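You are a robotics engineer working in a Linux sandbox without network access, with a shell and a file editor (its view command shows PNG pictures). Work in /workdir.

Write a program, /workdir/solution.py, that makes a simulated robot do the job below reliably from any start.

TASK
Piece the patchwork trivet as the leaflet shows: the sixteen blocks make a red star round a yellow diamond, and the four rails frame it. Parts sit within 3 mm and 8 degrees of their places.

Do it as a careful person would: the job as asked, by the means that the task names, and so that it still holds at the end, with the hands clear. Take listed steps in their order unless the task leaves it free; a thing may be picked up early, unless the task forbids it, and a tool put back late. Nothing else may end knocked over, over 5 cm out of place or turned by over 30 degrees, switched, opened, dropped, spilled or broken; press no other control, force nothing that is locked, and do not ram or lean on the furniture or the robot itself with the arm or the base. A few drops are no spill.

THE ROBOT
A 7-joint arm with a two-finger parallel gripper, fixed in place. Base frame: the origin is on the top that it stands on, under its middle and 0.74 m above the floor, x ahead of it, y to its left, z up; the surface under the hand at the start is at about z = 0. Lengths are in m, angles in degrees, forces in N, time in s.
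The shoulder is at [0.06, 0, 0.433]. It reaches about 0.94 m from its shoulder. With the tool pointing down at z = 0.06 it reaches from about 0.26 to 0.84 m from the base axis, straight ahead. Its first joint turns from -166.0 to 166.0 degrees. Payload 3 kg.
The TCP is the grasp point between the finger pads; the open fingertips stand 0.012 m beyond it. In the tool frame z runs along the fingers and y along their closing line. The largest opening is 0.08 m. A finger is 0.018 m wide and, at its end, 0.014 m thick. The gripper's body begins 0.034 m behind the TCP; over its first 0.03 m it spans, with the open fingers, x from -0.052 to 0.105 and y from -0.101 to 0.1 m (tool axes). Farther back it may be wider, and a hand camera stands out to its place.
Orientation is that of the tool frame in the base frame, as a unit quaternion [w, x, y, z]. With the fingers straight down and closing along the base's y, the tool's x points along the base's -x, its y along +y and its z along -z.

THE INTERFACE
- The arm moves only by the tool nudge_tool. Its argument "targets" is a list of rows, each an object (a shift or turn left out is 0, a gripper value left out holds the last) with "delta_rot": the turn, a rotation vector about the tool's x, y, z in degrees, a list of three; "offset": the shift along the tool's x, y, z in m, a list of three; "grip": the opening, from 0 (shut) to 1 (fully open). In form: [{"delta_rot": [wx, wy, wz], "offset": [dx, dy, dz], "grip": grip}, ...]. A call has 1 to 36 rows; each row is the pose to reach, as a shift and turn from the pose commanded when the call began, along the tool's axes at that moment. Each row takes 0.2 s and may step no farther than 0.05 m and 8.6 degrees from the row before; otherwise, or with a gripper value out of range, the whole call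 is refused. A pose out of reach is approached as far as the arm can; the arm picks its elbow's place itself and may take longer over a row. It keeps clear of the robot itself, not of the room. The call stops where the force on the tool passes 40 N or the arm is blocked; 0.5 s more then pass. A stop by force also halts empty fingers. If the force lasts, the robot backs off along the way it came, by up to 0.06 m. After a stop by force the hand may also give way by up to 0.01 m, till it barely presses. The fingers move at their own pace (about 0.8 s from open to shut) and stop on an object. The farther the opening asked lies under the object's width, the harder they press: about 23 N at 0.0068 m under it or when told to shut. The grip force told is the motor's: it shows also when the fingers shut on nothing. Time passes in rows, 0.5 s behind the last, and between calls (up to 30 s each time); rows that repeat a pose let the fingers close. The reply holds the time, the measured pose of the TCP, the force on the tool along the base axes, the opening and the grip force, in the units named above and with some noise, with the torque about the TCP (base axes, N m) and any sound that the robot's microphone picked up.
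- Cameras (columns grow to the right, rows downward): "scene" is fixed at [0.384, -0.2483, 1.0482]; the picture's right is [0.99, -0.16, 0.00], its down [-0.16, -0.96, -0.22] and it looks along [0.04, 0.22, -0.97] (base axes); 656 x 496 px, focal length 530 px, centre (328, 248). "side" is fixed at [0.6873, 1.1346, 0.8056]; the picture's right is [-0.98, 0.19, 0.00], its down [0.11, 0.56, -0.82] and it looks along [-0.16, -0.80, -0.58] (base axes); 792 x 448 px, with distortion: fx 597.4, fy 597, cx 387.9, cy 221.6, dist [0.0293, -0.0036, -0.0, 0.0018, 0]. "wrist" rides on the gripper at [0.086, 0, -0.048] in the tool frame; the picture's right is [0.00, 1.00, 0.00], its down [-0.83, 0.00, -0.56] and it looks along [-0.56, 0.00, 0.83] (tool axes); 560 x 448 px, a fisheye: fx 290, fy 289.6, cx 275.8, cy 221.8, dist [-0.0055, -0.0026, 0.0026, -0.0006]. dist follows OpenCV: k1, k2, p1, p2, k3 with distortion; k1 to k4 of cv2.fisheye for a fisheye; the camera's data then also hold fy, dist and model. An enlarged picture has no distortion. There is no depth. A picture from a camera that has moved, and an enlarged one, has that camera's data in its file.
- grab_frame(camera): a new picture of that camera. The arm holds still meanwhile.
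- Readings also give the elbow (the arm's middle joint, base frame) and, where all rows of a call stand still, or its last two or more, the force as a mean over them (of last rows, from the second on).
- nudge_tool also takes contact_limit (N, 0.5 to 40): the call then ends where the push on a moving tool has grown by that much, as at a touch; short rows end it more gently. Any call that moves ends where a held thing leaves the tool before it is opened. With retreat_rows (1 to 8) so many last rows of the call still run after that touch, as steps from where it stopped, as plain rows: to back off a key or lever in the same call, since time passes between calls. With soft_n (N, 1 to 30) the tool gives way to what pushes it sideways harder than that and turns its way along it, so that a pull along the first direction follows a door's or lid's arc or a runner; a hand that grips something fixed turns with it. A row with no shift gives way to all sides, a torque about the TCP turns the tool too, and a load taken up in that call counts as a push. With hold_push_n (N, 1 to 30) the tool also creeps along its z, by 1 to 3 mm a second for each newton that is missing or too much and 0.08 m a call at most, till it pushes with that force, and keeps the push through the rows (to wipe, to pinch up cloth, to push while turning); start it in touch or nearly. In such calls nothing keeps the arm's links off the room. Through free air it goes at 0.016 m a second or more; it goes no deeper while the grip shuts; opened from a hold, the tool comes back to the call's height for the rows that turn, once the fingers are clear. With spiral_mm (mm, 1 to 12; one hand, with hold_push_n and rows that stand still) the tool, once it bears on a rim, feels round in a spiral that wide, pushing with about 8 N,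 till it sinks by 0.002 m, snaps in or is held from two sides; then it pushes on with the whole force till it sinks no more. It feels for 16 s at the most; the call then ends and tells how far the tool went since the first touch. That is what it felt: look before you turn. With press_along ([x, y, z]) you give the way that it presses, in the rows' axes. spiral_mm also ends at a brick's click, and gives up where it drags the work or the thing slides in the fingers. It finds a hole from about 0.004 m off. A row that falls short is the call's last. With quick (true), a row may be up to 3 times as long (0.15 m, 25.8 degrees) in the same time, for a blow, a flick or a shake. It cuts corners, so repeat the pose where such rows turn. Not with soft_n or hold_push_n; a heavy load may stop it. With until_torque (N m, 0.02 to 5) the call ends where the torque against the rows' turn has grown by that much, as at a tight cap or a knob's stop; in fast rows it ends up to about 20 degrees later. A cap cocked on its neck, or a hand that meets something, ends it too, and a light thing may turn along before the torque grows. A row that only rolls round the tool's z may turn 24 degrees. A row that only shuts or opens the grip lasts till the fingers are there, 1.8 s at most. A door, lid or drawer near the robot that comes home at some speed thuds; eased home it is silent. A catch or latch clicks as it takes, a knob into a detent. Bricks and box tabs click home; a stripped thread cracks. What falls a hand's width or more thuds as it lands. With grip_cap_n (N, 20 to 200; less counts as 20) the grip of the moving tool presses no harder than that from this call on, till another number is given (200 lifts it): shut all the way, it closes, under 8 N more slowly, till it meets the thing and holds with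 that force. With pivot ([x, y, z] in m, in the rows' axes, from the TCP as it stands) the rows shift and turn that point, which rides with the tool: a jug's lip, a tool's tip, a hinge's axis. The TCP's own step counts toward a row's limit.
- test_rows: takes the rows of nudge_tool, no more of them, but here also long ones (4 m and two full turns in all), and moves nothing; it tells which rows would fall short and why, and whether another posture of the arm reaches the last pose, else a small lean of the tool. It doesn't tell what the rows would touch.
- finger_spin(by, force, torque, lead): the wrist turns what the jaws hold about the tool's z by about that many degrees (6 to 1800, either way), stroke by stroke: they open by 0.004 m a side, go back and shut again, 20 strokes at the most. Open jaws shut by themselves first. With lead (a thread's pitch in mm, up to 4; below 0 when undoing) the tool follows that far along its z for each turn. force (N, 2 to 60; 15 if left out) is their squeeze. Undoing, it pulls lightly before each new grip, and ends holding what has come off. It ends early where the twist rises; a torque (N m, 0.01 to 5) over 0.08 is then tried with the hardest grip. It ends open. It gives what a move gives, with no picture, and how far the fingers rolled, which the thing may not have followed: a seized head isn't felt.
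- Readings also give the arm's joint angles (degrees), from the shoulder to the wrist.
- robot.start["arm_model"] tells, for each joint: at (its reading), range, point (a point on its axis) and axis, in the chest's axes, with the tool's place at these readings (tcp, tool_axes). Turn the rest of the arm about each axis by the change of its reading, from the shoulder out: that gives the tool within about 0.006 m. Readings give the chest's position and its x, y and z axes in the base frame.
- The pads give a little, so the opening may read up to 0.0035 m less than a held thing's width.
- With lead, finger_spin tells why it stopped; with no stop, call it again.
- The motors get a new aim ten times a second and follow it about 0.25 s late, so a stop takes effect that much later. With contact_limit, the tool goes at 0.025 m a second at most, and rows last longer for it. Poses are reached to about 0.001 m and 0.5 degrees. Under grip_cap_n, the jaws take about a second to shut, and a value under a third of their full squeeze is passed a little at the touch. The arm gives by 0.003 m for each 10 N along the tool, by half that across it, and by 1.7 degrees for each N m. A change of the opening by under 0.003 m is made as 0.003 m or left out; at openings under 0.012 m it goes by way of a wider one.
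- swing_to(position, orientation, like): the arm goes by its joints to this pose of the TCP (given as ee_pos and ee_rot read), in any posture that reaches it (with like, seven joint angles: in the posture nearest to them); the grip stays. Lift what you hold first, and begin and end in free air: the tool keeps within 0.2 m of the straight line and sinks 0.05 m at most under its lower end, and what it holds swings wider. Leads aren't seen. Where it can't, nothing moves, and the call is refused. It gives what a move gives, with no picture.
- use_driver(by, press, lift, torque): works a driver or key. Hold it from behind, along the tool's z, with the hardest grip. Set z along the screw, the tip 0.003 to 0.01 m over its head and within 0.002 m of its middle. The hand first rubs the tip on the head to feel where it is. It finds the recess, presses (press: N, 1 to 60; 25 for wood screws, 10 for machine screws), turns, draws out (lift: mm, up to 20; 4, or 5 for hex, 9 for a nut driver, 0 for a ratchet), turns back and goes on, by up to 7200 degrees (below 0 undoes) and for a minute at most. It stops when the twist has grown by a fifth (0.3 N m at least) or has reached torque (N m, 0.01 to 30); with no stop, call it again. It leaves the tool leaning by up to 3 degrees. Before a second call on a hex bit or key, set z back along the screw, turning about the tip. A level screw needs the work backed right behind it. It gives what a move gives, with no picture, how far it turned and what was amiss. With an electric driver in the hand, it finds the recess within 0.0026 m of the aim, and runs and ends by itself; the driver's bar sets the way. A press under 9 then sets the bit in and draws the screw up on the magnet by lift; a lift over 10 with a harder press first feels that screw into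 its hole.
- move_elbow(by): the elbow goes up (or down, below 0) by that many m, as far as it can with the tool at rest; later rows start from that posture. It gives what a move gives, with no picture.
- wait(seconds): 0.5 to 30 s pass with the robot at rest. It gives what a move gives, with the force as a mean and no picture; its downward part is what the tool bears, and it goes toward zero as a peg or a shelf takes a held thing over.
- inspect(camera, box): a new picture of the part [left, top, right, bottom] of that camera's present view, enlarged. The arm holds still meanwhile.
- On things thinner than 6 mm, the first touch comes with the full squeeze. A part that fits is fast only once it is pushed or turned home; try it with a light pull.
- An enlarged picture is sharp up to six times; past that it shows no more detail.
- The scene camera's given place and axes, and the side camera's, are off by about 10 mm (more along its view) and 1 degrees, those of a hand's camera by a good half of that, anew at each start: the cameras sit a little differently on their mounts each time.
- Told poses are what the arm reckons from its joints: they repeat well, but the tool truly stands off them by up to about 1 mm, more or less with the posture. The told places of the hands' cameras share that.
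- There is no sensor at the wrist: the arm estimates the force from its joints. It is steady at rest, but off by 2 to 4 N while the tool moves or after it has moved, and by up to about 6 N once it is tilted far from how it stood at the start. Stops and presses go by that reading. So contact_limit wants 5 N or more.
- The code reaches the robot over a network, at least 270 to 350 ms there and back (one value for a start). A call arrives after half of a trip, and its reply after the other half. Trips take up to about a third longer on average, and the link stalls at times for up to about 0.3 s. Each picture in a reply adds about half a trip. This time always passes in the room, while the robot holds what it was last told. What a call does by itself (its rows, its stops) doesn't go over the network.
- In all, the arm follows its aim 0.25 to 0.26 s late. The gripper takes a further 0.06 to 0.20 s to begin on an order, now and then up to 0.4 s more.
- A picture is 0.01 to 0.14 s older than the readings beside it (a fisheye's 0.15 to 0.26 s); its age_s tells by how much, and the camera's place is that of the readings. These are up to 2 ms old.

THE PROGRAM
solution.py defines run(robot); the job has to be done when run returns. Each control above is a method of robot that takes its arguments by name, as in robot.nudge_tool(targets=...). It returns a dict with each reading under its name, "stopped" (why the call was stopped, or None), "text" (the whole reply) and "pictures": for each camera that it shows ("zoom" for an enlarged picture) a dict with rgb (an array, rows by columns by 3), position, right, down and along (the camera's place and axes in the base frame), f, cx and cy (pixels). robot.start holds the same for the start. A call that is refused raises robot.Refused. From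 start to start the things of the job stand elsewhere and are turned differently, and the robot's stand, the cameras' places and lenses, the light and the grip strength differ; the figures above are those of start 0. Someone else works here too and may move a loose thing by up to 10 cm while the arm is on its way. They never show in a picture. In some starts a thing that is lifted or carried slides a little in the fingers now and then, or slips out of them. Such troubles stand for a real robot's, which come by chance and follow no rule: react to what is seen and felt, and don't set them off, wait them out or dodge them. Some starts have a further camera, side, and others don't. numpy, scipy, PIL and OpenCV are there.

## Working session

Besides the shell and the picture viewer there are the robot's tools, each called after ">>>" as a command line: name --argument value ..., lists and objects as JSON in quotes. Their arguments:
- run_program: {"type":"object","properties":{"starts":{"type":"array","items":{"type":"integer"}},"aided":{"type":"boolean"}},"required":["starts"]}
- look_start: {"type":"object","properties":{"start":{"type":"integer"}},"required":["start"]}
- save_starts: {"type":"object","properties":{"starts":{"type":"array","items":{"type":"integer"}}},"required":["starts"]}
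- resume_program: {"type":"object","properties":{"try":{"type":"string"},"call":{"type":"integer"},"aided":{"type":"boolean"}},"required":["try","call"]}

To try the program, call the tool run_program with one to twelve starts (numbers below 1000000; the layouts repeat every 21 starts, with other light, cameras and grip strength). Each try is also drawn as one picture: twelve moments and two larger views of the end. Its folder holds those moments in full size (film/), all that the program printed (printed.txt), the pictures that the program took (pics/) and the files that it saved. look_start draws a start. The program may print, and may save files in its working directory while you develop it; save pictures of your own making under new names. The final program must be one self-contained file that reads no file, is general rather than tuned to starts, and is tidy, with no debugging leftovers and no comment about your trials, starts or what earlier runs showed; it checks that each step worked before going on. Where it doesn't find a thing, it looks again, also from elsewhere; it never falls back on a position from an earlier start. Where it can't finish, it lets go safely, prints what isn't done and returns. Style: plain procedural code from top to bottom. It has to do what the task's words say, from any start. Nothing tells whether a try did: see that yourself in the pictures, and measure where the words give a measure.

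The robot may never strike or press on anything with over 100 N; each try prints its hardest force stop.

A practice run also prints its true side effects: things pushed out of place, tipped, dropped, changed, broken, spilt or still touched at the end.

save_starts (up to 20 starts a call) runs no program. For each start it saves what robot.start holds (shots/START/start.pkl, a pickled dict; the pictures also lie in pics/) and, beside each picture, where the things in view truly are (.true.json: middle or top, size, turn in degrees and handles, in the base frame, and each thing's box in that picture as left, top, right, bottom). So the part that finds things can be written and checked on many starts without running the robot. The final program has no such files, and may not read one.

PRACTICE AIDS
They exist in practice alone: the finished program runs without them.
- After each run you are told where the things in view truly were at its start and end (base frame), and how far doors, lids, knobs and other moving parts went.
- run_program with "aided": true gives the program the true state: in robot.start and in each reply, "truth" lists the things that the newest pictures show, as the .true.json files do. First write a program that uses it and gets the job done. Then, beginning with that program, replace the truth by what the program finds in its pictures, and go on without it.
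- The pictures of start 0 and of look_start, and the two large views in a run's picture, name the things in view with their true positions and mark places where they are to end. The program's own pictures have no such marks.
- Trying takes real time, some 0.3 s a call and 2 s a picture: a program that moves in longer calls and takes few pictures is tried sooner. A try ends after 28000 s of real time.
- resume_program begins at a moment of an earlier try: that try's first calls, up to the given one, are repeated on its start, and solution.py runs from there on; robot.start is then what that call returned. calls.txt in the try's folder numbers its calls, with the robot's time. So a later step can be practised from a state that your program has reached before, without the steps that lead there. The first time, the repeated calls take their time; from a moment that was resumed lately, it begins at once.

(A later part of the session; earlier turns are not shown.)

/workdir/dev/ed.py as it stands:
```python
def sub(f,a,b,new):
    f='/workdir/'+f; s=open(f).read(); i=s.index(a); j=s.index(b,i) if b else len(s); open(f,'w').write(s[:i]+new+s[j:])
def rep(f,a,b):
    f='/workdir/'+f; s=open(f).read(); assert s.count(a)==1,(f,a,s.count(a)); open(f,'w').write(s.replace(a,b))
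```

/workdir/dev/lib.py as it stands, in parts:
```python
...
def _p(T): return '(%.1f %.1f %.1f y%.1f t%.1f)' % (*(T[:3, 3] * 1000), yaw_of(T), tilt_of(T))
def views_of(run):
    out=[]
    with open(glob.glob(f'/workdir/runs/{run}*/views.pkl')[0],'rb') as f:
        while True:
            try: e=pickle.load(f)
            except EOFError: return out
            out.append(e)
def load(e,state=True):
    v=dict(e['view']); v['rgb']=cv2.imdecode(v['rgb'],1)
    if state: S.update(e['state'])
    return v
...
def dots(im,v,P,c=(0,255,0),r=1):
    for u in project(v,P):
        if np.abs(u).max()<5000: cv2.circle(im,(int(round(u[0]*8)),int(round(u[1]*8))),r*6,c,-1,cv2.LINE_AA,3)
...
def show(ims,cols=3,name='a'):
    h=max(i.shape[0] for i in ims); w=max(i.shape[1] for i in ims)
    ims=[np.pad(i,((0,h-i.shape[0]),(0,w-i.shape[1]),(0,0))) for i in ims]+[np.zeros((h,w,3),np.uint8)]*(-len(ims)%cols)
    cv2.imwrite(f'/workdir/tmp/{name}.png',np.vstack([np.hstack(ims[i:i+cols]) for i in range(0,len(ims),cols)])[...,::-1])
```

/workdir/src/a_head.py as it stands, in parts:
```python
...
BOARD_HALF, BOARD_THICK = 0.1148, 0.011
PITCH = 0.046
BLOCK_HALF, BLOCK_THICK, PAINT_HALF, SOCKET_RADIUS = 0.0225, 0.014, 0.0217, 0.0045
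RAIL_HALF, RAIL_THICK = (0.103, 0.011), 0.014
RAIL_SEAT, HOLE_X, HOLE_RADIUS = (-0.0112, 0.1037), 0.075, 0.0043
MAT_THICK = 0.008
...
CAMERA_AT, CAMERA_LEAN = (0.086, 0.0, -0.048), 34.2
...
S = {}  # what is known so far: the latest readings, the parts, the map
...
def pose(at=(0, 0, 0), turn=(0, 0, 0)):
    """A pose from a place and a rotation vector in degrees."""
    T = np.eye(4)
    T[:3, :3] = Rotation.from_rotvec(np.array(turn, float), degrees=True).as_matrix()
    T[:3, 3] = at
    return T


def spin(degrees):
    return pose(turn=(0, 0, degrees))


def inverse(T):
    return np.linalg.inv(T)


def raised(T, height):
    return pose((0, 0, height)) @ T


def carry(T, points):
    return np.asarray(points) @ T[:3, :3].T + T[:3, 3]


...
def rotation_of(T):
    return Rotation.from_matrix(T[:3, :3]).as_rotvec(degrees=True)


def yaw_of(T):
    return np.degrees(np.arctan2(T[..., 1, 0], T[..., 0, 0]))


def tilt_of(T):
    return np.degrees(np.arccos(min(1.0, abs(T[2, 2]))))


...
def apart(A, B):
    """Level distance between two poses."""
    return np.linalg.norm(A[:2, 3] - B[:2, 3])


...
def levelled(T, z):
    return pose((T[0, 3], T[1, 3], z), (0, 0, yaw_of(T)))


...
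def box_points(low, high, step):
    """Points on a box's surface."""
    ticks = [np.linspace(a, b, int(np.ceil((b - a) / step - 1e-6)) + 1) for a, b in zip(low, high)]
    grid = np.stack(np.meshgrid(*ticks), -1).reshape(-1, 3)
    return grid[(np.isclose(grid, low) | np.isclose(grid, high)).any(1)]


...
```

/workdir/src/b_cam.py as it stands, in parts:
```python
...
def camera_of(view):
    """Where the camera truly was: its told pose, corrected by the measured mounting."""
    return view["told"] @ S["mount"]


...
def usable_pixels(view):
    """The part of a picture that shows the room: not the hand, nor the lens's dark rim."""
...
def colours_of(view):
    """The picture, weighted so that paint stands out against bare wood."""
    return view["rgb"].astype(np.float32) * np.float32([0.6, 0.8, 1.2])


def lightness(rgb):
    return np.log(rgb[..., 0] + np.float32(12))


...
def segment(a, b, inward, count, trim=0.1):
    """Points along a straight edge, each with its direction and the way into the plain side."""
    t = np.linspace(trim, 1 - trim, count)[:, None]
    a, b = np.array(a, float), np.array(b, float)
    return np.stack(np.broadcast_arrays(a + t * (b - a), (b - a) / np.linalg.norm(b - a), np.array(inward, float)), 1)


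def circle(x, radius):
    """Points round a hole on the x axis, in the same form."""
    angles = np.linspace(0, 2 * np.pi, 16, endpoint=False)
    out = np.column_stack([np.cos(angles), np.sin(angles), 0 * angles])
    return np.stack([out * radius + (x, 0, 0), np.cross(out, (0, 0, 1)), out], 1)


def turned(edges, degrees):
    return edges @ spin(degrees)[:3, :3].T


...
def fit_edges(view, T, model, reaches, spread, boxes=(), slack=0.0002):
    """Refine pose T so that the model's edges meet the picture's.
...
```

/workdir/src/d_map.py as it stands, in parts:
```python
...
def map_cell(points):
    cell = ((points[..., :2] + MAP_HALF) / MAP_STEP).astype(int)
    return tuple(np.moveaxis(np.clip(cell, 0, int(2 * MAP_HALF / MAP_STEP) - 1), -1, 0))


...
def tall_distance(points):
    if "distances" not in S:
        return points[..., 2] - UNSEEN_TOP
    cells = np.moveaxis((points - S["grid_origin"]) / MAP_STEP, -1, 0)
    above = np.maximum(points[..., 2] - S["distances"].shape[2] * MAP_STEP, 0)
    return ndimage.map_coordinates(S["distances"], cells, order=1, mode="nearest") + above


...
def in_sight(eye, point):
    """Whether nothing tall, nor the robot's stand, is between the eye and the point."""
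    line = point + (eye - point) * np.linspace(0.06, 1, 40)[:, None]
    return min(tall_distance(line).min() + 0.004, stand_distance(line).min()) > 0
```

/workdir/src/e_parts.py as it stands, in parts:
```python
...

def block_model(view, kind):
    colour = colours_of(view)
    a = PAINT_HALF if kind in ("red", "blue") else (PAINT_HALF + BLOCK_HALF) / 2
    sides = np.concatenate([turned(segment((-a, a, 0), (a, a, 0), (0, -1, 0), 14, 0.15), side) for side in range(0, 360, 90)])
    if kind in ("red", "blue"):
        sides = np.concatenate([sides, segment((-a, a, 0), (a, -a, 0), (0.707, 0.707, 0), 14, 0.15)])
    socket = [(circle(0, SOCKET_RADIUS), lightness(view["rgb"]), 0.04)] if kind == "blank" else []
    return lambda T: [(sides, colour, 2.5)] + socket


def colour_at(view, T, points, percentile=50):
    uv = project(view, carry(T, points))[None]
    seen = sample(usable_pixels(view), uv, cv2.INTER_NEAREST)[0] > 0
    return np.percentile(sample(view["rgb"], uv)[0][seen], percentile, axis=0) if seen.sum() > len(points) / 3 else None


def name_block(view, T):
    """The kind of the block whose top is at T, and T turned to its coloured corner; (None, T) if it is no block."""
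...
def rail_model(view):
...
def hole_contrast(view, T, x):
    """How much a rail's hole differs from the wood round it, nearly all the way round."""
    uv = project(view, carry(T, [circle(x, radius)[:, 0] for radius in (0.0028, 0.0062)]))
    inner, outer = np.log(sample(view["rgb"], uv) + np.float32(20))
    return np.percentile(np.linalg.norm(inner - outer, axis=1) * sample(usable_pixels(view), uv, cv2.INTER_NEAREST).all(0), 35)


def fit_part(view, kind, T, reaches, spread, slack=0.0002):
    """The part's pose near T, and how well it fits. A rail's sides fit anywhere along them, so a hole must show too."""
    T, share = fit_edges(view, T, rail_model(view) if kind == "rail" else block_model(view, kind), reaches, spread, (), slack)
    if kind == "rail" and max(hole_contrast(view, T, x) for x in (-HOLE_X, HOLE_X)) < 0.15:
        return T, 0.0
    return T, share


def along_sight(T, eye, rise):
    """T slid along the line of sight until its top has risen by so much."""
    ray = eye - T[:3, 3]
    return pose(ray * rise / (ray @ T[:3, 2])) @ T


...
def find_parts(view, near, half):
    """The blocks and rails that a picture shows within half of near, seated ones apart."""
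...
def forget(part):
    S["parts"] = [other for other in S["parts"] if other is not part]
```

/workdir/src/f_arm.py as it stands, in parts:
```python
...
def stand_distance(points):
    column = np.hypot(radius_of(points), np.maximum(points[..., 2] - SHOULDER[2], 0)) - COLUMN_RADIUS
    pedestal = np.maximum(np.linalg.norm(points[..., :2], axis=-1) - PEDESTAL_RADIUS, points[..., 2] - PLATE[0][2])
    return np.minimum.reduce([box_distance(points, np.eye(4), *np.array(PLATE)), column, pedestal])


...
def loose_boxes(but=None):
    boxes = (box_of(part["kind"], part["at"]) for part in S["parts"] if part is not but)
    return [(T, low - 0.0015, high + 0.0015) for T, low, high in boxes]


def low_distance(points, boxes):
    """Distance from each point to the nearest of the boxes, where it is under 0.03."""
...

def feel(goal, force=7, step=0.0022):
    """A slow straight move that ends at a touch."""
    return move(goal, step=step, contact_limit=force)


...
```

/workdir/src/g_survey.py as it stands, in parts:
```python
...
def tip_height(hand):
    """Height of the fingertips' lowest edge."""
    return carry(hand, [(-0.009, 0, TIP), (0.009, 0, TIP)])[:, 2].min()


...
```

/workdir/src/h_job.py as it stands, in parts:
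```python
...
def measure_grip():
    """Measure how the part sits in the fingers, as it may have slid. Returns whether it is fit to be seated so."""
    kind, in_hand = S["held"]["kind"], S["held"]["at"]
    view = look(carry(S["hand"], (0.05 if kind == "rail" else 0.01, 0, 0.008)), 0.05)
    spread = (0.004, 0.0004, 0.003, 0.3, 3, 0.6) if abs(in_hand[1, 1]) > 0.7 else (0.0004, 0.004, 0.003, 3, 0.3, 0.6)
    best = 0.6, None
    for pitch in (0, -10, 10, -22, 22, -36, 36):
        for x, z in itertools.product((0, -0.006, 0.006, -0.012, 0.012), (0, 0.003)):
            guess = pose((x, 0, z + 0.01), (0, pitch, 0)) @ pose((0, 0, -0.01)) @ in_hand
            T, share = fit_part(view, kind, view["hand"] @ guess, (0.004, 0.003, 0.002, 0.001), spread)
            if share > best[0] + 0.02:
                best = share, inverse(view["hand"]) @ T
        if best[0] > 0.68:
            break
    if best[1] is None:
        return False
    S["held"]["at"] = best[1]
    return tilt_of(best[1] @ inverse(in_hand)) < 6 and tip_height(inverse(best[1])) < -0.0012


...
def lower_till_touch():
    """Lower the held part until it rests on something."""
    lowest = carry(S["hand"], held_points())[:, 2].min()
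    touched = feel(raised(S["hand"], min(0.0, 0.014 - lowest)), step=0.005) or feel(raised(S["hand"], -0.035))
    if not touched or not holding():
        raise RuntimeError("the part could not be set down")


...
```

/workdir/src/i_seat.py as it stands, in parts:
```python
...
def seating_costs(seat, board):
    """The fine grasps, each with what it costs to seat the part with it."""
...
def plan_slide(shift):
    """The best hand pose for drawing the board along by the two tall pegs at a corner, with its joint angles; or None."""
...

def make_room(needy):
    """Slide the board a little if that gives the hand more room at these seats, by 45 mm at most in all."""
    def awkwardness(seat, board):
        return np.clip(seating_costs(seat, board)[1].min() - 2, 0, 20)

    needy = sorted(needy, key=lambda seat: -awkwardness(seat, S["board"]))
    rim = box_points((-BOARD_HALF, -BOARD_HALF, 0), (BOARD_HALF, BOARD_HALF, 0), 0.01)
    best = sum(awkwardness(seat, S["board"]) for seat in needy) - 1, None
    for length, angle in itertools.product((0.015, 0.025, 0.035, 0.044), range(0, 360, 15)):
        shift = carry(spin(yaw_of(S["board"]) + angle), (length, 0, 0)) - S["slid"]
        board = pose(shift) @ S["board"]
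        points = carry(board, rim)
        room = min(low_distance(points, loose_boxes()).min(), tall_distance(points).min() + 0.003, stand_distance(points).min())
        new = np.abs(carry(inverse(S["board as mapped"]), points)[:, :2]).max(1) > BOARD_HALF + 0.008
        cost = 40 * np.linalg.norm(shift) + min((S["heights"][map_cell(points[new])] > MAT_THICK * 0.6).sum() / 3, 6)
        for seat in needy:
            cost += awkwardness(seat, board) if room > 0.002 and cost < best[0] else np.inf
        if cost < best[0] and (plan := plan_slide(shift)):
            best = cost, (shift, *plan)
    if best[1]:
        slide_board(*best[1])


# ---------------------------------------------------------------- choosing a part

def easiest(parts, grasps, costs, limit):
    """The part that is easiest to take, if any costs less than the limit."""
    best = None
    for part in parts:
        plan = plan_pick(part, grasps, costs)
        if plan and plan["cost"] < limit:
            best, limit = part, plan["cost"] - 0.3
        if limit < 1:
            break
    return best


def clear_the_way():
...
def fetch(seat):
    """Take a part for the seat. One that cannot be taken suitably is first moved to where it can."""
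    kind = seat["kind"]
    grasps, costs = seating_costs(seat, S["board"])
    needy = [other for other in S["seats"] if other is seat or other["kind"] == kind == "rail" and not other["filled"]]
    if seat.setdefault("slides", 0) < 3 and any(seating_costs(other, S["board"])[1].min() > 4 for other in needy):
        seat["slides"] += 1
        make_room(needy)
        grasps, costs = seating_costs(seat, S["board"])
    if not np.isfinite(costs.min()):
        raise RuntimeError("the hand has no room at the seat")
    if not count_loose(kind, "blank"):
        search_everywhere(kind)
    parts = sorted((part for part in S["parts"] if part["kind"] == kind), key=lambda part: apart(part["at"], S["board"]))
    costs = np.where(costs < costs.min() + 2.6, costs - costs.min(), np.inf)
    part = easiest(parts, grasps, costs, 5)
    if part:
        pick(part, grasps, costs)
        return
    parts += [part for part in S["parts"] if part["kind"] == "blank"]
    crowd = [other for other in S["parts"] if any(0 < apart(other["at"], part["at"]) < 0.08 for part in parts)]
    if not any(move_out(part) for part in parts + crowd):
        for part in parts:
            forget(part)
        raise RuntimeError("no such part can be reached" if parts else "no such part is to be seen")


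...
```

```bash
cd /workdir && cat dev/ed.py && python - <<'E'
exec(open('/workdir/dev/ed.py').read())
sub('src/e_parts.py','def block_model(view, kind):','def colour_at(','''def block_top(kind, half):
    """The edges of a block's top: its four sides, and the seam between its two colours."""
    edges = [turned(segment((-half, half, 0), (half, half, 0), (0, -1, 0), 14, 0.15), side) for side in range(0, 360, 90)]
    if kind in ("red", "blue"):
        edges.append(segment((-half, half, 0), (half, -half, 0), (0.707, 0.707, 0), 14, 0.15))
    return np.concatenate(edges)


def block_model(view, kind):
    top = block_top(kind, PAINT_HALF if kind in ("red", "blue") else (PAINT_HALF + BLOCK_HALF) / 2)
    socket = [(circle(0, SOCKET_RADIUS), lightness(view["rgb"]), 0.04)] if kind == "blank" else []
    groups = [(top, colours_of(view), 2.5)] + socket
    return lambda T: groups


def held_block_model(view, kind):
    """The fingers hide a held block's sides, so the outline of the flank that faces the camera has to tell its distance."""
    top, colour, half, foot = block_top(kind, PAINT_HALF), colours_of(view), BLOCK_HALF, BLOCK_CHAMFER - BLOCK_THICK
    flank = np.concatenate([segment((half, -half, foot), (half, half, foot), (0, 0, 1), 14, 0.15)]
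                           + [segment((half, y, 0), (half, y, foot), (0, -np.sign(y), 0), 10, 0.2) for y in (-half, half)])

    def model(T):
        x, y, _ = carry(inverse(T), camera_of(view)[:3, 3])
        return [(np.concatenate([top, turned(flank, 90 * round(np.degrees(np.arctan2(y, x)) / 90))]), colour, 2.5)]
    return model


''')
E
grep -n "def colour_at" -B3 src/e_parts.py
```

```text
def sub(f,a,b,new):
    f='/workdir/'+f; s=open(f).read(); i=s.index(a); j=s.index(b,i) if b else len(s); open(f,'w').write(s[:i]+new+s[j:])
def rep(f,a,b):
    f='/workdir/'+f; s=open(f).read(); assert s.count(a)==1,(f,a,s.count(a)); open(f,'w').write(s.replace(a,b))
27-    return model
28-
29-
30:def colour_at(view, T, points, percentile=50):
```

```bash
cd /workdir && python - <<'E'
exec(open('/workdir/dev/ed.py').read())
rep('src/a_head.py','BLOCK_HALF, BLOCK_THICK, PAINT_HALF, SOCKET_RADIUS = 0.0225, 0.014, 0.0217, 0.0045','BLOCK_HALF, BLOCK_THICK, BLOCK_CHAMFER = 0.0225, 0.014, 0.0015\nPAINT_HALF, SOCKET_RADIUS = 0.0217, 0.0045')
rep('src/e_parts.py','''def fit_part(view, kind, T, reaches, spread, slack=0.0002):''','''def fit_part(view, kind, T, reaches, spread, slack, held=False):''')
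rep('src/e_parts.py','''    T, share = fit_edges(view, T, rail_model(view) if kind == "rail" else block_model(view, kind), reaches, spread, (), slack)
''','''    model = rail_model(view) if kind == "rail" else held_block_model(view, kind) if held else block_model(view, kind)
    T, share = fit_edges(view, T, model, reaches, spread, (), slack)
''')
rep('src/h_job.py','(0.004, 0.003, 0.002, 0.001), spread)','(0.004, 0.003, 0.002, 0.001), spread, 0.0002, held=True)')
E
cat > dev/t55.py <<'E'
exec(open('/workdir/dev/lib.py').read())
G=pickle.load(open('/workdir/tmp/grips.pkl','rb'))
_fp=fit_part; sh=[]
def fit_part(*a,**k):
    r=_fp(*a,**k); sh.append(r[1]); return r
for r,n,e in G:
    if r<'020' and not (r.startswith('017_start28') and n%6==0 or r.startswith('017_start25')) or e['state']['held']['kind']=='rail': continue
    v=load(e); h=S['held']; before=h['at'].copy(); look=lambda *a:v; sh.clear(); t=time.time()
    ok=measure_grip(); d=h['at']@inverse(before)
    print(r,n,h['kind'][:2],int(ok),'before',before[[0,2],3]*1000,'d',(h['at']-before)[:3,3]*1000,rotation_of(d),'%.2f %.2f %d %.1fs'%(sh[0],max(sh),len(sh),time.time()-t))
E
python dev/t55.py > tmp/o.txt; wc -l tmp/o.txt; awk '/cr/ || NR%3==0' tmp/o.txt | cut -c5-
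```

```text
137 tmp/o.txt
start25 21 cr 1 before [-0.1  6.7] d [-0.  -0.2  0.1] [ 0.  -0.4 -0.3] 0.90 0.90 10 0.2s
start25 27 re 1 before [0.4 6.8] d [ 0.6 -0.3 -0.2] [-0.1  0.   0. ] 0.96 0.96 10 0.2s
start25 30 cr 1 before [0.2 6.2] d [ 0.7 -0.2  0.1] [-0.2 -0.   0. ] 0.98 0.98 10 0.2s
start25 36 bl 1 before [0.3 6.7] d [ 0.4 -0.3  0.1] [-0.  -0.4  0.1] 0.99 0.99 10 0.2s
start25 49 re 1 before [-0.  7.] d [ 0.7 -0.3  0. ] [ 0.2  0.9 -0.1] 0.92 0.92 10 0.2s
start25 61 re 1 before [0.3 6.5] d [-0.1 -0.2 -0.4] [-0.3  0.1 -0. ] 1.00 1.00 10 0.2s
start25 64 cr 1 before [-0.2  7.3] d [-0.5 -0.3 -0.6] [ 0.2  0.3 -0.1] 1.00 1.00 10 0.2s
start25 70 re 1 before [2.4 6.6] d [ 0.5 -0.3 -0.1] [-0.1 -0.3 -0.2] 0.80 0.80 10 0.2s
start25 74 cr 1 before [-0.3  6.9] d [ 0.3 -0.3  0. ] [-0.1 -0.3 -0.2] 1.00 1.00 10 0.2s
start28 30 bl 1 before [-3.   5.9] d [ 0.1  0.  -0. ] [0. 0. 0.] 0.76 0.77 10 0.2s
start28 48 bl 1 before [-2.9  6. ] d [0. 0. 0.] [-0.3 -0.2 -0.1] 0.77 0.81 10 0.2s
start28 66 bl 1 before [-2.9  6. ] d [ 0.  0. -0.] [0. 0. 0.] 0.78 0.79 10 0.2s
start28 84 bl 1 before [-2.9  6. ] d [ 0.  0. -0.] [0. 0. 0.] 0.77 0.78 10 0.2s
start28 102 bl 1 before [-2.9  6.1] d [ 0.  0. -0.] [0. 0. 0.] 0.76 0.76 10 0.2s
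start49 24 cr 1 before [-0.3  6.9] d [ 0.2 -0.1  0.3] [-0.1  0.   0.2] 0.98 0.98 10 0.2s
start49 28 cr 1 before [-0.3  7.3] d [ 0.2 -0.1 -0.1] [-0.1 -0.6 -0. ] 1.00 1.00 10 0.2s
start49 34 re 1 before [-0.7  6.4] d [-0.2 -0.   0.2] [-0.1  0.1 -0.1] 0.97 0.97 10 0.2s
start49 37 cr 1 before [0.5 6.9] d [-0.9 -0.1  0.1] [-0.2  0.1  0.3] 0.95 0.95 10 0.2s
start49 43 bl 1 before [-0.5  6.9] d [ 0.1 -0.1  0.3] [0.2 0.  0.1] 0.99 0.99 10 0.2s
start49 53 re 1 before [-0.4  7.3] d [ 0.5 -0.   0.3] [0.  0.5 0.1] 1.00 1.00 10 0.2s
start49 63 re 1 before [-0.1  6.4] d [-0.3 -0.1  0.3] [0.  0.1 0.2] 0.91 0.91 10 0.2s
start49 66 cr 1 before [-0.3  6.4] d [-0.1 -0.1  0.2] [-0.   0.1  0.1] 0.98 0.98 10 0.2s
start49 72 re 1 before [0.5 6.5] d [ 0.9 -0.1 -0.4] [-0.2  0.1  0.1] 1.00 1.00 10 0.2s
start49 75 cr 1 before [0.2 6.2] d [0.5 0.1 0.3] [ 0.1  0.  -0.2] 0.90 0.92 10 0.2s
start49 77 cr 1 before [0.4 6.7] d [ 0.4  0.  -0.3] [ 0.  -0.3  0.1] 0.98 0.98 10 0.2s
start49 79 cr 1 before [-4.1  9.8] d [ 4.9 -0.  -3.6] [-0.   2.5  0.3] 0.92 0.92 10 0.2s
start49 82 cr 1 before [-0.   6.6] d [ 0.1 -0.1 -0. ] [-0.2  0.3  0.2] 0.97 0.97 10 0.2s
start23 25 cr 1 before [-0.1  6.4] d [ 0.9 -0.2 -0.5] [-0.  -0.5 -0.1] 1.00 1.00 10 0.2s
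start23 28 re 1 before [0.3 6.6] d [ 0.8 -0.2 -0.6] [-0.1 -0.4 -0.2] 0.99 0.99 10 0.2s
start23 34 cr 1 before [0.3 6.7] d [ 0.7 -0.2 -0.7] [ 0.1 -0.  -0.5] 1.00 1.00 10 0.2s
start23 37 re 1 before [-0.2  7. ] d [ 1.  -0.3 -0.4] [ 0.  -0.1  0. ] 0.99 0.99 10 0.2s
start23 46 re 1 before [-0.1  6.7] d [ 0.6 -0.2  3.1] [-0.  -0.  -0.1] 1.00 1.00 10 0.2s
start23 58 bl 1 before [-0.4  6.2] d [ 1.1 -0.3 -0.4] [-0.   0.   0.1] 0.97 0.97 10 0.2s
start23 64 cr 1 before [0.  7.2] d [ 1.8 -0.2 -0.8] [-0.1  0.1  0.1] 1.00 1.00 10 0.2s
start23 67 re 1 before [-0.3  6. ] d [ 0.7 -0.3 -0.2] [ 0.1 -0.2  0. ] 1.00 1.00 10 0.2s
start23 74 cr 1 before [0.  6.6] d [ 1.7 -0.2  3.4] [-0.1 -0.3 -0.2] 0.19 0.95 10 0.2s
start23 76 cr 1 before [ 0.6 10.7] d [ 1.3 -0.1 -1. ] [-0.   0.5  0. ] 1.00 1.00 10 0.2s
start23 78 cr 1 before [ 0.5 10.6] d [ 1.2 -0.1 -0.6] [-0.  -0.6 -0.2] 0.92 0.92 10 0.2s
start23 88 cr 1 before [-0.1  6.9] d [ 1.2 -0.3 -0.7] [-0.1 -0.2  0.1] 0.95 0.95 10 0.2s
start23 90 cr 1 before [0.  6.9] d [ 1.3 -0.3 -0.9] [0.  0.5 0.1] 1.00 1.00 10 0.2s
start23 92 cr 1 before [-0.3  6.9] d [ 1.5 -0.3 -0.7] [-0.  -0.5 -0.2] 0.95 0.95 10 0.1s
start23 94 cr 1 before [0.  6.9] d [ 1.3 -0.3 -0.9] [-0.   0.5 -0. ] 1.00 1.00 10 0.2s
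start23 96 cr 1 before [-0.3  6.9] d [ 1.5 -0.3 -0.7] [-0.1 -0.5 -0.2] 0.98 0.98 10 0.2s
start23 98 cr 1 before [0.  6.9] d [ 1.3 -0.3 -0.9] [-0.   0.5 -0.1] 1.00 1.00 10 0.2s
start23 100 cr 1 before [-0.3  6.9] d [ 1.5 -0.3 -0.7] [-0.1 -0.5 -0.2] 0.97 0.97 10 0.2s
start26 24 cr 1 before [-0.9  6.6] d [0.1 0.1 0.6] [ 0.  -0.5 -0.1] 0.84 0.87 10 0.2s
start26 33 cr 1 before [0.2 7. ] d [ 1.1 -0.1 -0.2] [-0.  0. -0.] 1.00 1.00 10 0.2s
start26 42 bl 1 before [-0.6  6.3] d [ 0.9 -0.1  0.4] [-0.   0.4  0.2] 0.87 0.88 10 0.2s
start26 55 bl 1 before [0.3 6.6] d [ 0.3 -0.1  0.2] [-0.1 -0.6  0.2] 0.97 0.97 10 0.2s
start26 64 cr 1 before [0.3 7.3] d [ 1.  -0.1  0.1] [ 0.1 -0.6 -0.1] 0.89 0.90 10 0.2s
start26 66 cr 1 before [3.1 5.9] d [-1.7 -0.1  1.4] [ 0.  -2.4  0.1] 0.82 0.82 10 0.2s
start26 69 cr 1 before [0.2 6.7] d [ 0.3 -0.1  0.1] [-0.  -0.1 -0. ] 0.92 0.92 10 0.2s
start26 71 cr 1 before [-3.7 10.2] d [ 4.2 -0.1 -3.4] [0.  1.9 0.1] 1.00 1.00 10 0.2s
start26 73 cr 1 before [-3.9 10.2] d [ 4.4 -0.1 -3.5] [0.  1.8 0. ] 1.00 1.00 10 0.2s
start26 76 cr 1 before [0.7 6.8] d [-0.5 -0.1 -0.4] [ 0.  -0.1  0.1] 1.00 1.00 10 0.2s
start26 81 re 1 before [-6.   9.2] d [ 0.8 -0.1 -0.3] [-0.1 -0.2  0.2] 0.82 0.82 10 0.2s
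start26 93 cr 1 before [-6.   9.5] d [ 0.9 -0.1 -0.3] [0.  0.  0.1] 0.89 0.89 10 0.2s
start32 24 cr 1 before [-0.6  6.3] d [-0.5 -0.4  0.3] [-0.  -0.5 -0.2] 0.94 0.94 10 0.2s
start32 33 cr 1 before [-0.   7.2] d [ 0.  -0.4 -0. ] [-0.1 -1.1 -0. ] 0.87 0.87 10 0.2s
start32 42 bl 1 before [0.4 6.7] d [ 0.7 -0.4  0.1] [ 0.  -0.4 -0.3] 1.00 1.00 10 0.2s
start32 51 bl 1 before [0.4 6.5] d [ 0.1 -0.5  0.2] [0.  0.  0.3] 1.00 1.00 10 0.2s
start32 62 cr 1 before [-0.3  6.5] d [-0.1 -0.4 -0.3] [-0.   0.4 -0. ] 1.00 1.00 10 0.2s
start32 72 cr 1 before [-0.8  6.8] d [-0.4 -0.4  0.3] [-0.  -0.4 -0.2] 0.92 0.92 10 0.2s
start32 74 cr 1 before [-5.6  9.9] d [ 4.6 -0.4 -3. ] [ 0.   1.7 -0.1] 1.00 1.00 10 0.2s
start32 76 cr 1 before [-5.3  9.5] d [ 4.3 -0.4 -2.7] [ 0.   1.2 -0.1] 1.00 1.00 10 0.2s
start32 79 cr 1 before [-0.3  6.7] d [ 0.2 -0.5 -0. ] [-0.1 -0.4 -0. ] 0.97 0.97 10 0.2s
start41 26 cr 1 before [-0.1  6.9] d [ 1.   0.4 -0.2] [ 0.1 -0.1  0.1] 0.98 0.98 10 0.2s
start41 32 re 1 before [-0.3  6.7] d [ 0.7  0.4 -0.2] [ 0.1 -0.1  0. ] 1.00 1.00 10 0.2s
start41 35 cr 1 before [-0.5  7.2] d [ 1.2  0.2 -0.2] [ 0.  -0.1  0.2] 1.00 1.00 10 0.2s
start41 41 bl 1 before [-0.   6.1] d [ 0.3  0.4 -0. ] [ 0.3  0.1 -0.1] 1.00 1.00 10 0.2s
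start41 55 re 1 before [0.3 6.7] d [0.7 0.3 0. ] [-0.1  0.1  0.1] 1.00 1.00 10 0.2s
start41 64 re 1 before [0.3 6.7] d [ 1.1  0.4 -0.1] [ 0.  0. -0.] 1.00 1.00 10 0.2s
start41 67 cr 1 before [-0.9  6.4] d [ 0.3  0.4 -0.3] [ 0.2 -0.4 -0. ] 1.00 1.00 10 0.2s
start41 69 cr 1 before [-4.   8.5] d [ 3.6  0.4 -2.7] [0.  1.2 0.2] 1.00 1.00 10 0.2s
start41 71 cr 1 before [-4.2  8.5] d [ 5.   0.1 -3.5] [0.  1.5 0. ] 0.97 0.97 10 0.2s
start41 74 cr 1 before [0.3 6.3] d [-0.6  0.4 -0.2] [ 0.2  0.1 -0.1] 0.98 0.98 10 0.2s
start41 80 re 1 before [-0.6  6.8] d [ 0.2  0.3 -0.4] [ 0.2 -0.2  0.2] 0.86 0.87 10 0.2s
start41 83 cr 1 before [-5.7  9.3] d [-1.9 -0.4  1.1] [-0.3 -0.6 -0.2] 0.77 0.85 10 0.2s
start41 85 cr 1 before [-7.5 10.4] d [-0.1 -0.5  0.1] [-0.1 -0.4 -0.3] 0.77 0.85 10 0.2s
```

```bash
cd /workdir && sed -e "s/ or e\['state'\]\['held'\]\['kind'\]=='rail': continue/ or e['state']['held']['kind']!='rail': continue/" dev/t55.py > dev/t55r.py && python dev/t55r.py | cut -c5-
```

```text
start25 81 ra 1 before [0.5 5.7] d [ 0.  -0.2  0.3] [ 0.  -0.2  0.1] 0.73 0.73 10 0.3s
start25 85 ra 1 before [20.5  4.9] d [-7.1  0.1  3.1] [-0.   0.1 -0.2] 0.77 0.84 10 0.3s
start25 87 ra 1 before [13.5  8.3] d [ 6.5 -0.3 -1.6] [ 0.  -0.2  0.1] 0.77 0.81 10 0.3s
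start25 93 ra 1 before [-19.8   5. ] d [-0.2 -0.1  0.3] [ 0.  -0.4 -0.4] 0.93 0.93 10 0.2s
start25 97 ra 1 before [-0.   5.3] d [ 3.6 -0.2  0.1] [ 0.  -0.2  0.1] 0.80 0.87 10 0.3s
start25 99 ra 1 before [3.5 5.8] d [ 0.1 -0.1 -0.5] [ 0.  -0.1  0. ] 0.89 0.89 10 0.3s
start25 103 ra 1 before [20.2  5.9] d [ 5.4 -0.3  0.1] [ 0.  -0.3  0.1] 0.88 0.95 10 0.3s
start25 105 ra 1 before [22.4  6.8] d [ 3.5 -0.1 -0.8] [ 0. -0.  0.] 0.86 0.92 10 0.4s
start25 108 ra 1 before [0.1 5.4] d [ 1.8 -0.3  3.4] [ 0.  -2.2  0. ] 0.90 0.90 10 0.3s
start25 110 ra 1 before [1.7 9.3] d [-3.4  0.  -0.8] [-0.  -3.4 -0.1] 0.61 0.82 10 0.3s
start25 113 ra 1 before [0.2 5.4] d [-4.3 -0.4  0.3] [ 0.  -2.5  0.3] 0.92 0.92 10 0.3s
start49 85 ra 1 before [-0.1  5.4] d [-1.1  0.   0.2] [-0.  -0.2  0.2] 0.95 0.95 10 0.3s
start49 90 ra 1 before [-0.   5.2] d [ 1.  -0.   0.2] [-0.  -0.3 -0.1] 0.92 0.92 10 0.3s
start49 94 ra 1 before [-39.9   4.6] d [-0.6 -0.2  0.4] [0.  0.3 0.3] 0.81 0.81 10 0.3s
start49 113 ra 1 before [-20.1   5.8] d [ 0.6 -0.2 -0.2] [ 0.  -0.5  0.1] 0.72 0.72 10 0.3s
start23 103 ra 1 before [-20.1   5.5] d [ 0.6 -0.  -0.4] [-0.  -0.3 -0.3] 0.65 0.65 70 2.1s
start23 106 ra 1 before [0.2 5. ] d [ 2.8 -0.3 -0.6] [ 0.  -0.3  0.3] 0.88 0.89 10 0.3s
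start23 109 ra 1 before [-0.1  5.1] d [ 2.8 -0.2 -0.2] [0.  0.1 0.1] 0.89 0.92 10 0.3s
start23 111 ra 1 before [2.7 4.9] d [ 0.1 -0.  -0.1] [ 0. -0.  0.] 0.65 0.65 70 2.3s
start23 115 ra 1 before [0.2 5.1] d [-0.3 -0.3 -0.4] [-0.  -0.   0.3] 0.90 0.90 10 0.3s
start26 99 ra 1 before [-0.3  4.5] d [ 1.4  0.  -0. ] [-0.  -0.2 -0. ] 1.00 1.00 10 0.3s
start26 102 ra 1 before [-19.7   5.2] d [-1.7  0.1  0.3] [-0.   0.6 -0.1] 0.92 0.92 10 0.3s
start26 105 ra 1 before [-0.5  5.3] d [-0.7 -0.  -0.4] [ 0.  -0.9  0.2] 0.86 0.88 10 0.3s
start26 107 ra 1 before [-1.2  4.9] d [0.1 0.  0.2] [-0.   0.1 -0.1] 0.89 0.89 10 0.3s
start32 82 ra 1 before [0.2 5. ] d [-0.2 -0.5  0.4] [ 0.  -0.4  0. ] 0.80 0.80 10 0.3s
start32 85 ra 1 before [0.1 4.9] d [-0.6 -0.5  1.9] [ 0.  -0.4  0. ] 0.96 0.96 10 0.3s
start32 88 ra 1 before [0.7 4.7] d [-0.5 -0.5 -0. ] [ 0.  -0.2 -0.1] 0.91 0.91 10 0.3s
start32 91 ra 1 before [0.5 5.3] d [-0.5 -0.4  0.3] [-0.  -0.3  0.1] 0.92 0.93 10 0.3s
start41 93 ra 1 before [-19.5   5.7] d [-0.6  0.3  0.5] [ 0. -0.  0.] 0.89 0.89 10 0.3s
start41 98 ra 1 before [0.  4.6] d [0.6 0.2 0.4] [ 0.  -0.  -0.2] 0.94 0.94 10 0.3s
start41 105 ra 1 before [-20.   5.] d [0.2 0.3 2.7] [0.  2.6 0. ] 0.88 0.88 10 0.3s
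start41 107 ra 1 before [-19.8   7.7] d [ 0.2 -0.2 -0.2] [ 0.1 -2.2  0.2] 0.94 0.95 10 0.3s
start41 112 ra 1 before [-36.6  14.2] d [ 0.6  0.4 -0.4] [-0.  0.  0.] 0.71 0.79 10 0.3s
```

```bash
cd /workdir && python - <<'E'
exec(open('/workdir/dev/ed.py').read())
rep('src/h_job.py','''    S["held"]["at"] = best[1]
    return tilt_of(best[1] @ inverse(in_hand)) < 6 and tip_height(inverse(best[1])) < -0.0012
''','''    at, rise = best[1], (inverse(best[1]) @ in_hand)[2, 3]
    if kind != "rail" and abs(rise) < 0.0012:  # it has not slid, and the touch told its height better than a picture does
        at = along_sight(at, np.array(CAMERA_AT), rise)
    S["held"]["at"] = at
    return tilt_of(at @ inverse(in_hand)) < 6 and tip_height(inverse(at)) < -0.0012
''')
rep('src/f_arm.py','def feel(goal, force=7, step=0.0022):','def feel(goal, force=7, step=0.0015):')
rep('src/h_job.py','''or feel(raised(S["hand"], -0.035))''','''or feel(raised(S["hand"], -0.035), step=0.002)''')
sub('src/i_seat.py','def make_room(needy):','# ---------------------------------------------------------------- choosing','''def make_room(needy):
    """Slide the board a little if that gives the hand more room at these seats, by 45 mm at most in all. Returns whether it did."""
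    def awkwardness(seat, board):
        return np.clip(seating_costs(seat, board)[1].min() - 2, 0, 20)

    needy = sorted(needy, key=lambda seat: -awkwardness(seat, S["board"]))
    rim = box_points((-BOARD_HALF, -BOARD_HALF, 0), (BOARD_HALF, BOARD_HALF, 0), 0.01)
    best = sum(awkwardness(seat, S["board"]) for seat in needy) - 1, None
    for length, angle in itertools.product((0.015, 0.025, 0.035, 0.043), range(0, 360, 15)):
        shift = carry(spin(yaw_of(S["board"]) + angle), (length, 0, 0)) - S["slid"]
        board = pose(shift) @ S["board"]
        points = carry(board, rim)
        room = min(low_distance(points, loose_boxes()).min(), tall_distance(points).min() + 0.003, stand_distance(points).min())
        new = np.abs(carry(inverse(S["board as mapped"]), points)[:, :2]).max(1) > BOARD_HALF + 0.02
        cost = 30 * np.linalg.norm(shift) + min((S["heights"][map_cell(points[new])] > MAT_THICK * 0.75).sum() / 4, 3)
        for seat in needy:
            cost += awkwardness(seat, board) if room > 0.002 and cost < best[0] else np.inf
        if cost < best[0] and (plan := plan_slide(shift)):
            best = cost, (shift, *plan)
    if best[1]:
        slide_board(*best[1])
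    return bool(best[1])


def room_at(seat):
    """The grasps with which the seat can be filled and their costs, after sliding the board where that is needed."""
    rails = [other for other in S["seats"] if other["kind"] == "rail" and not other["filled"] and other is not seat]
    while seat.setdefault("slides", 0) < 3:
        if all(seating_costs(other, S["board"])[1].min() < 4 for other in [seat] + rails * (seat["kind"] == "rail")):
            break
        seat["slides"] += 1
        if not make_room([seat] + rails):
            break
    return seating_costs(seat, S["board"])


''')
sub('src/i_seat.py','''    grasps, costs = seating_costs(seat, S["board"])
    needy =''','''    if not np.isfinite(costs.min()):''','''    grasps, costs = room_at(seat)
''')
E
cat > dev/t39.py <<'E'
exec(open('/workdir/dev/lib.py').read())
def slide_board(shift,hand,joints):
    print('  slide at',k,shift*1000,'in board',(inverse(S['board'])[:3,:3]@shift)*1000,_p(inverse(S['board'])@hand),joints); S['board']=pose(shift)@S['board']; S['slid']=S['slid']+shift
for f in sys.argv[1:]:
    S.clear(); S.update(pickle.load(open(f,'rb'))); S.setdefault('board as mapped',S['board']); S.setdefault('slid',np.zeros(3)); S.setdefault('shunned',[])
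    print(f); t=time.time()
    c=[]
    for k,s in enumerate(S['seats']):
        c.append(room_at(s)[1].min()); s['filled']=True
        P=[p for p in S['parts'] if p['kind']==s['kind']]
        if P: forget(min(P,key=lambda p:apart(p['at'],S['board'])))
    print(np.array(c),'%.0fs'%(time.time()-t))
E
ls runs/*/S.pkl | tr '\n' ' '; python dev/t39.py runs/021*/S.pkl runs/020_start49/S.pkl runs/017*/S.pkl
```

```text
runs/014_start0/S.pkl runs/015_start0/S.pkl runs/015_start7/S.pkl runs/016_start0/S.pkl runs/016_start7/S.pkl runs/017_start25/S.pkl runs/017_start28/S.pkl runs/020_start49/S.pkl runs/021_start23/S.pkl runs/021_start26/S.pkl runs/021_start32/S.pkl runs/021_start41/S.pkl runs/021_start23/S.pkl
[0.3 0.  0.  1.  0.  0.8 1.1 1.3 0.  1.1 1.3 2.3 0.5 1.3 2.3 2.4 1.  0.8 2.2 1.5] 7s
runs/021_start26/S.pkl
  slide at 13 [ 3.5 24.8  0. ] in board [-24.1   6.5   0. ] (-95.0 83.7 16.0 y-23.7 t0.0) [ 49.2  32.4  -0.  145.6  -0.    1.9 -24.2]
[0.3 0.  0.2 1.2 0.1 1.2 1.4 2.3 0.3 1.4 2.2 2.4 0.8 2.  5.  5.2 0.8 0.8 3.6 1.8] 27s
runs/021_start32/S.pkl
[0.3 0.  0.  0.8 0.  0.8 0.8 0.8 0.  0.8 0.8 0.9 0.3 0.8 0.8 1.1 1.  0.8 0.9 1. ] 7s
runs/021_start41/S.pkl
  slide at 16 [-12.2  -8.8   0. ] in board [  7.5 -13.    0. ] (-83.8 -95.0 16.0 y-113.7 t0.0) [ 69.2  32.1  -0.  146.7  -0.    1.2  87.1]
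[0.3 0.  0.  0.8 0.  0.8 0.8 0.8 0.  0.8 0.9 1.1 0.3 0.8 1.1 2.4 1.5 0.8 1.3 1.2] 8s
runs/020_start49/S.pkl
  slide at 16 [-10.3  33.4   0. ] in board [-17.5 -30.3   0. ] (83.7 95.0 16.0 y-113.7 t0.0) [-26.   32.   -0.  147.5   0.    0.5  40.5]
[0.6 0.4 0.6 0.8 0.  0.8 0.9 1.  0.  1.  1.2 1.3 0.4 1.2 1.4 2.2 1.5 0.8 2.2 1.4] 9s
runs/017_start25/S.pkl
  slide at 16 [-18.9  29.4   0. ] in board [ -9.1 -33.8   0. ] (-83.7 -94.9 16.0 y66.3 t0.0) [ 20.7  36.8   0.  132.6   0.   10.7 -93.4]
[0.8 0.6 0.8 0.8 0.  0.8 0.8 0.8 0.  0.8 0.8 0.8 0.3 0.8 0.8 0.8 1.5 0.8 0.8 0.8] 9s
runs/017_start28/S.pkl
  slide at 16 [-25.8  23.7   0. ] in board [ -0. -35.   0.] (83.7 95.0 16.0 y-113.7 t0.0) [-26.1  32.    0.  147.4   0.    0.6  40.2]
[0.8 0.7 0.7 0.8 0.  0.8 0.9 1.  0.  1.  1.2 1.3 0.4 1.2 1.4 2.2 1.5 0.8 2.3 1.4] 10s
```

```bash
cd /workdir && cat dev/t46.py; cat > dev/t56.py <<'E'
exec(open('/workdir/dev/lib.py').read())
# why look_at_part fails
ims=[]
for arg in sys.argv[1:]:
    run,n=arg.split(':'); S.clear(); S.update(pickle.load(open(glob.glob(f'runs/{run}*/S.pkl')[0],'rb'))); e=views_of(run)[int(n)]; v=load(e); pt=e['args'][0]
    part=min(S['parts'],key=lambda p:np.linalg.norm(p['at'][:3,3]-pt)); kind=part['kind']; T=part['at']
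    eye=camera_of(v)[:3,3]; d=np.linalg.norm(eye-T[:3,3])
    reaches, spread = (0.005, 0.003, 0.0015), (0.01, 0.01, 0.01 if d < 0.3 else 0.002)
    roll, slack = (0.3, 0.0011) if kind == "rail" else (10, 0.0004)
    F,fs=fit_part(v,kind,levelled(T,T[2,3]),reaches,(*spread,.01,.01,10),slack); G,gs=fit_part(v,kind,T,reaches,(*spread,roll,10,10),slack)
    print(arg,kind,_p(T),'d%.2f'%d,'flat',_p(F),round(fs,2),'free',_p(G),round(gs,2),in_sight(eye,F[:3,3]),kind!='rail' and name_block(v,F)[0],kind=='rail' and [hole_contrast(v,F,x) for x in (-HOLE_X,HOLE_X)], [(p['kind'],_p(p['at'])) for p in find_parts(v,pt,.09)])
    im=v['rgb'].copy(); im[usable_pixels(v)==0]//=2
    for X,c in ((T,(0,255,0)),(F,(255,0,255))):
        for ed,f,fl in (rail_model(v) if kind=='rail' else block_model(v,kind))(X): dots(im,v,carry(X,ed[:,0]),c)
    ims.append(im)
show(ims)
E
python dev/t56.py 021_start26:78 021_start26:83 021_start23:54 021_start41:95 021_start41:102 021_start41:109
```

```text
exec(open('/workdir/dev/lib.py').read())
# part views: draw the edges found for the nearest part
V=views_of(sys.argv[1]); S.update(pickle.load(open(glob.glob(f'/workdir/runs/{sys.argv[1]}*/S.pkl')[0],'rb')))
ims=[]
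for n in map(int,sys.argv[2:]):
    v=load(V[n]); pt=V[n]['args'][0]
    part=min(S['parts'],key=lambda p:np.linalg.norm(p['at'][:3,3]-pt)); kind=part['kind']
    im=v['rgb'].copy(); T=levelled(part['at'],part['at'][2,3])
    eye = camera_of(v)[:3, 3]
    F,fs=fit_part(v,kind,T,(0.005,0.003,0.0015),(0.01,0.01,0.01,0.01,0.01,10)); G,gs=fit_part(v,kind,part['at'],(0.005,0.003,0.0015),(0.01,0.01,0.01,10,10,10))
    print(n,kind,_p(part['at']),'flat',_p(F),round(fs,2),'free',_p(G),round(gs,2), kind=='rail' and [round(float(hole_contrast(v,F,x)),2) for x in (-HOLE_X,HOLE_X)],[(p['kind'],_p(p['at'])) for p in find_parts(v,pt,0.09)])
    im=cv2.convertScaleAbs(im,alpha=1.5)
    for e,f,fl in (rail_model(v) if kind=='rail' else block_model(v,kind))(F):
        seen,found,goal,normal=measure_edges(v,F,e,f,fl,0.0015,())
        dots(im,v,carry(F,e[seen,0]),(0,255,0))
        for g in goal[seen&found]: cv2.circle(im,(int(g[0]*8),int(g[1]*8)),6,(255,0,255),-1,cv2.LINE_AA,3)
    ims.append(im)
show(ims)
021_start26:78 red (425.4 515.3 19.5 y-179.2 t0.0) d0.16 flat (424.3 514.5 22.5 y-179.2 t0.0) 0.92 free (424.3 514.4 22.5 y-179.5 t1.3) 0.89 True None False []
021_start26:83 red (153.1 619.2 20.9 y77.0 t0.0) d0.16 flat (151.3 620.1 21.7 y77.9 t0.0) 0.69 free (153.0 619.6 20.8 y77.0 t14.8) 1.0 True None False []
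021_start23:54 blue (226.6 -129.6 23.3 y-53.6 t0.0) d0.16 flat (226.6 -129.6 23.3 y-53.6 t0.0) 0.0 free (226.6 -129.6 23.3 y-53.6 t0.0) 0.0 True None False []
021_start41:95 rail (281.1 9.3 22.7 y180.0 t0.0) d0.24 flat (283.3 9.2 23.6 y179.9 t0.0) 0.0 free (283.3 9.2 23.4 y179.9 t0.1) 0.0 True False [np.float32(0.0), np.float32(0.0)] []
021_start41:102 rail (281.7 -45.8 22.0 y-2.3 t0.0) d0.24 flat (281.7 -45.8 22.0 y-2.3 t0.0) 0.0 free (287.4 -43.1 22.5 y-4.5 t2.0) 0.0 True False [np.float32(0.0), np.float32(0.0)] []
021_start41:109 rail (281.9 -45.9 22.0 y-2.2 t0.0) d0.24 flat (282.7 -46.2 22.4 y-2.0 t0.0) 0.0 free (282.8 -46.2 21.9 y-2.0 t0.3) 0.0 True False [np.float32(0.0), np.float32(0.0)] []
```

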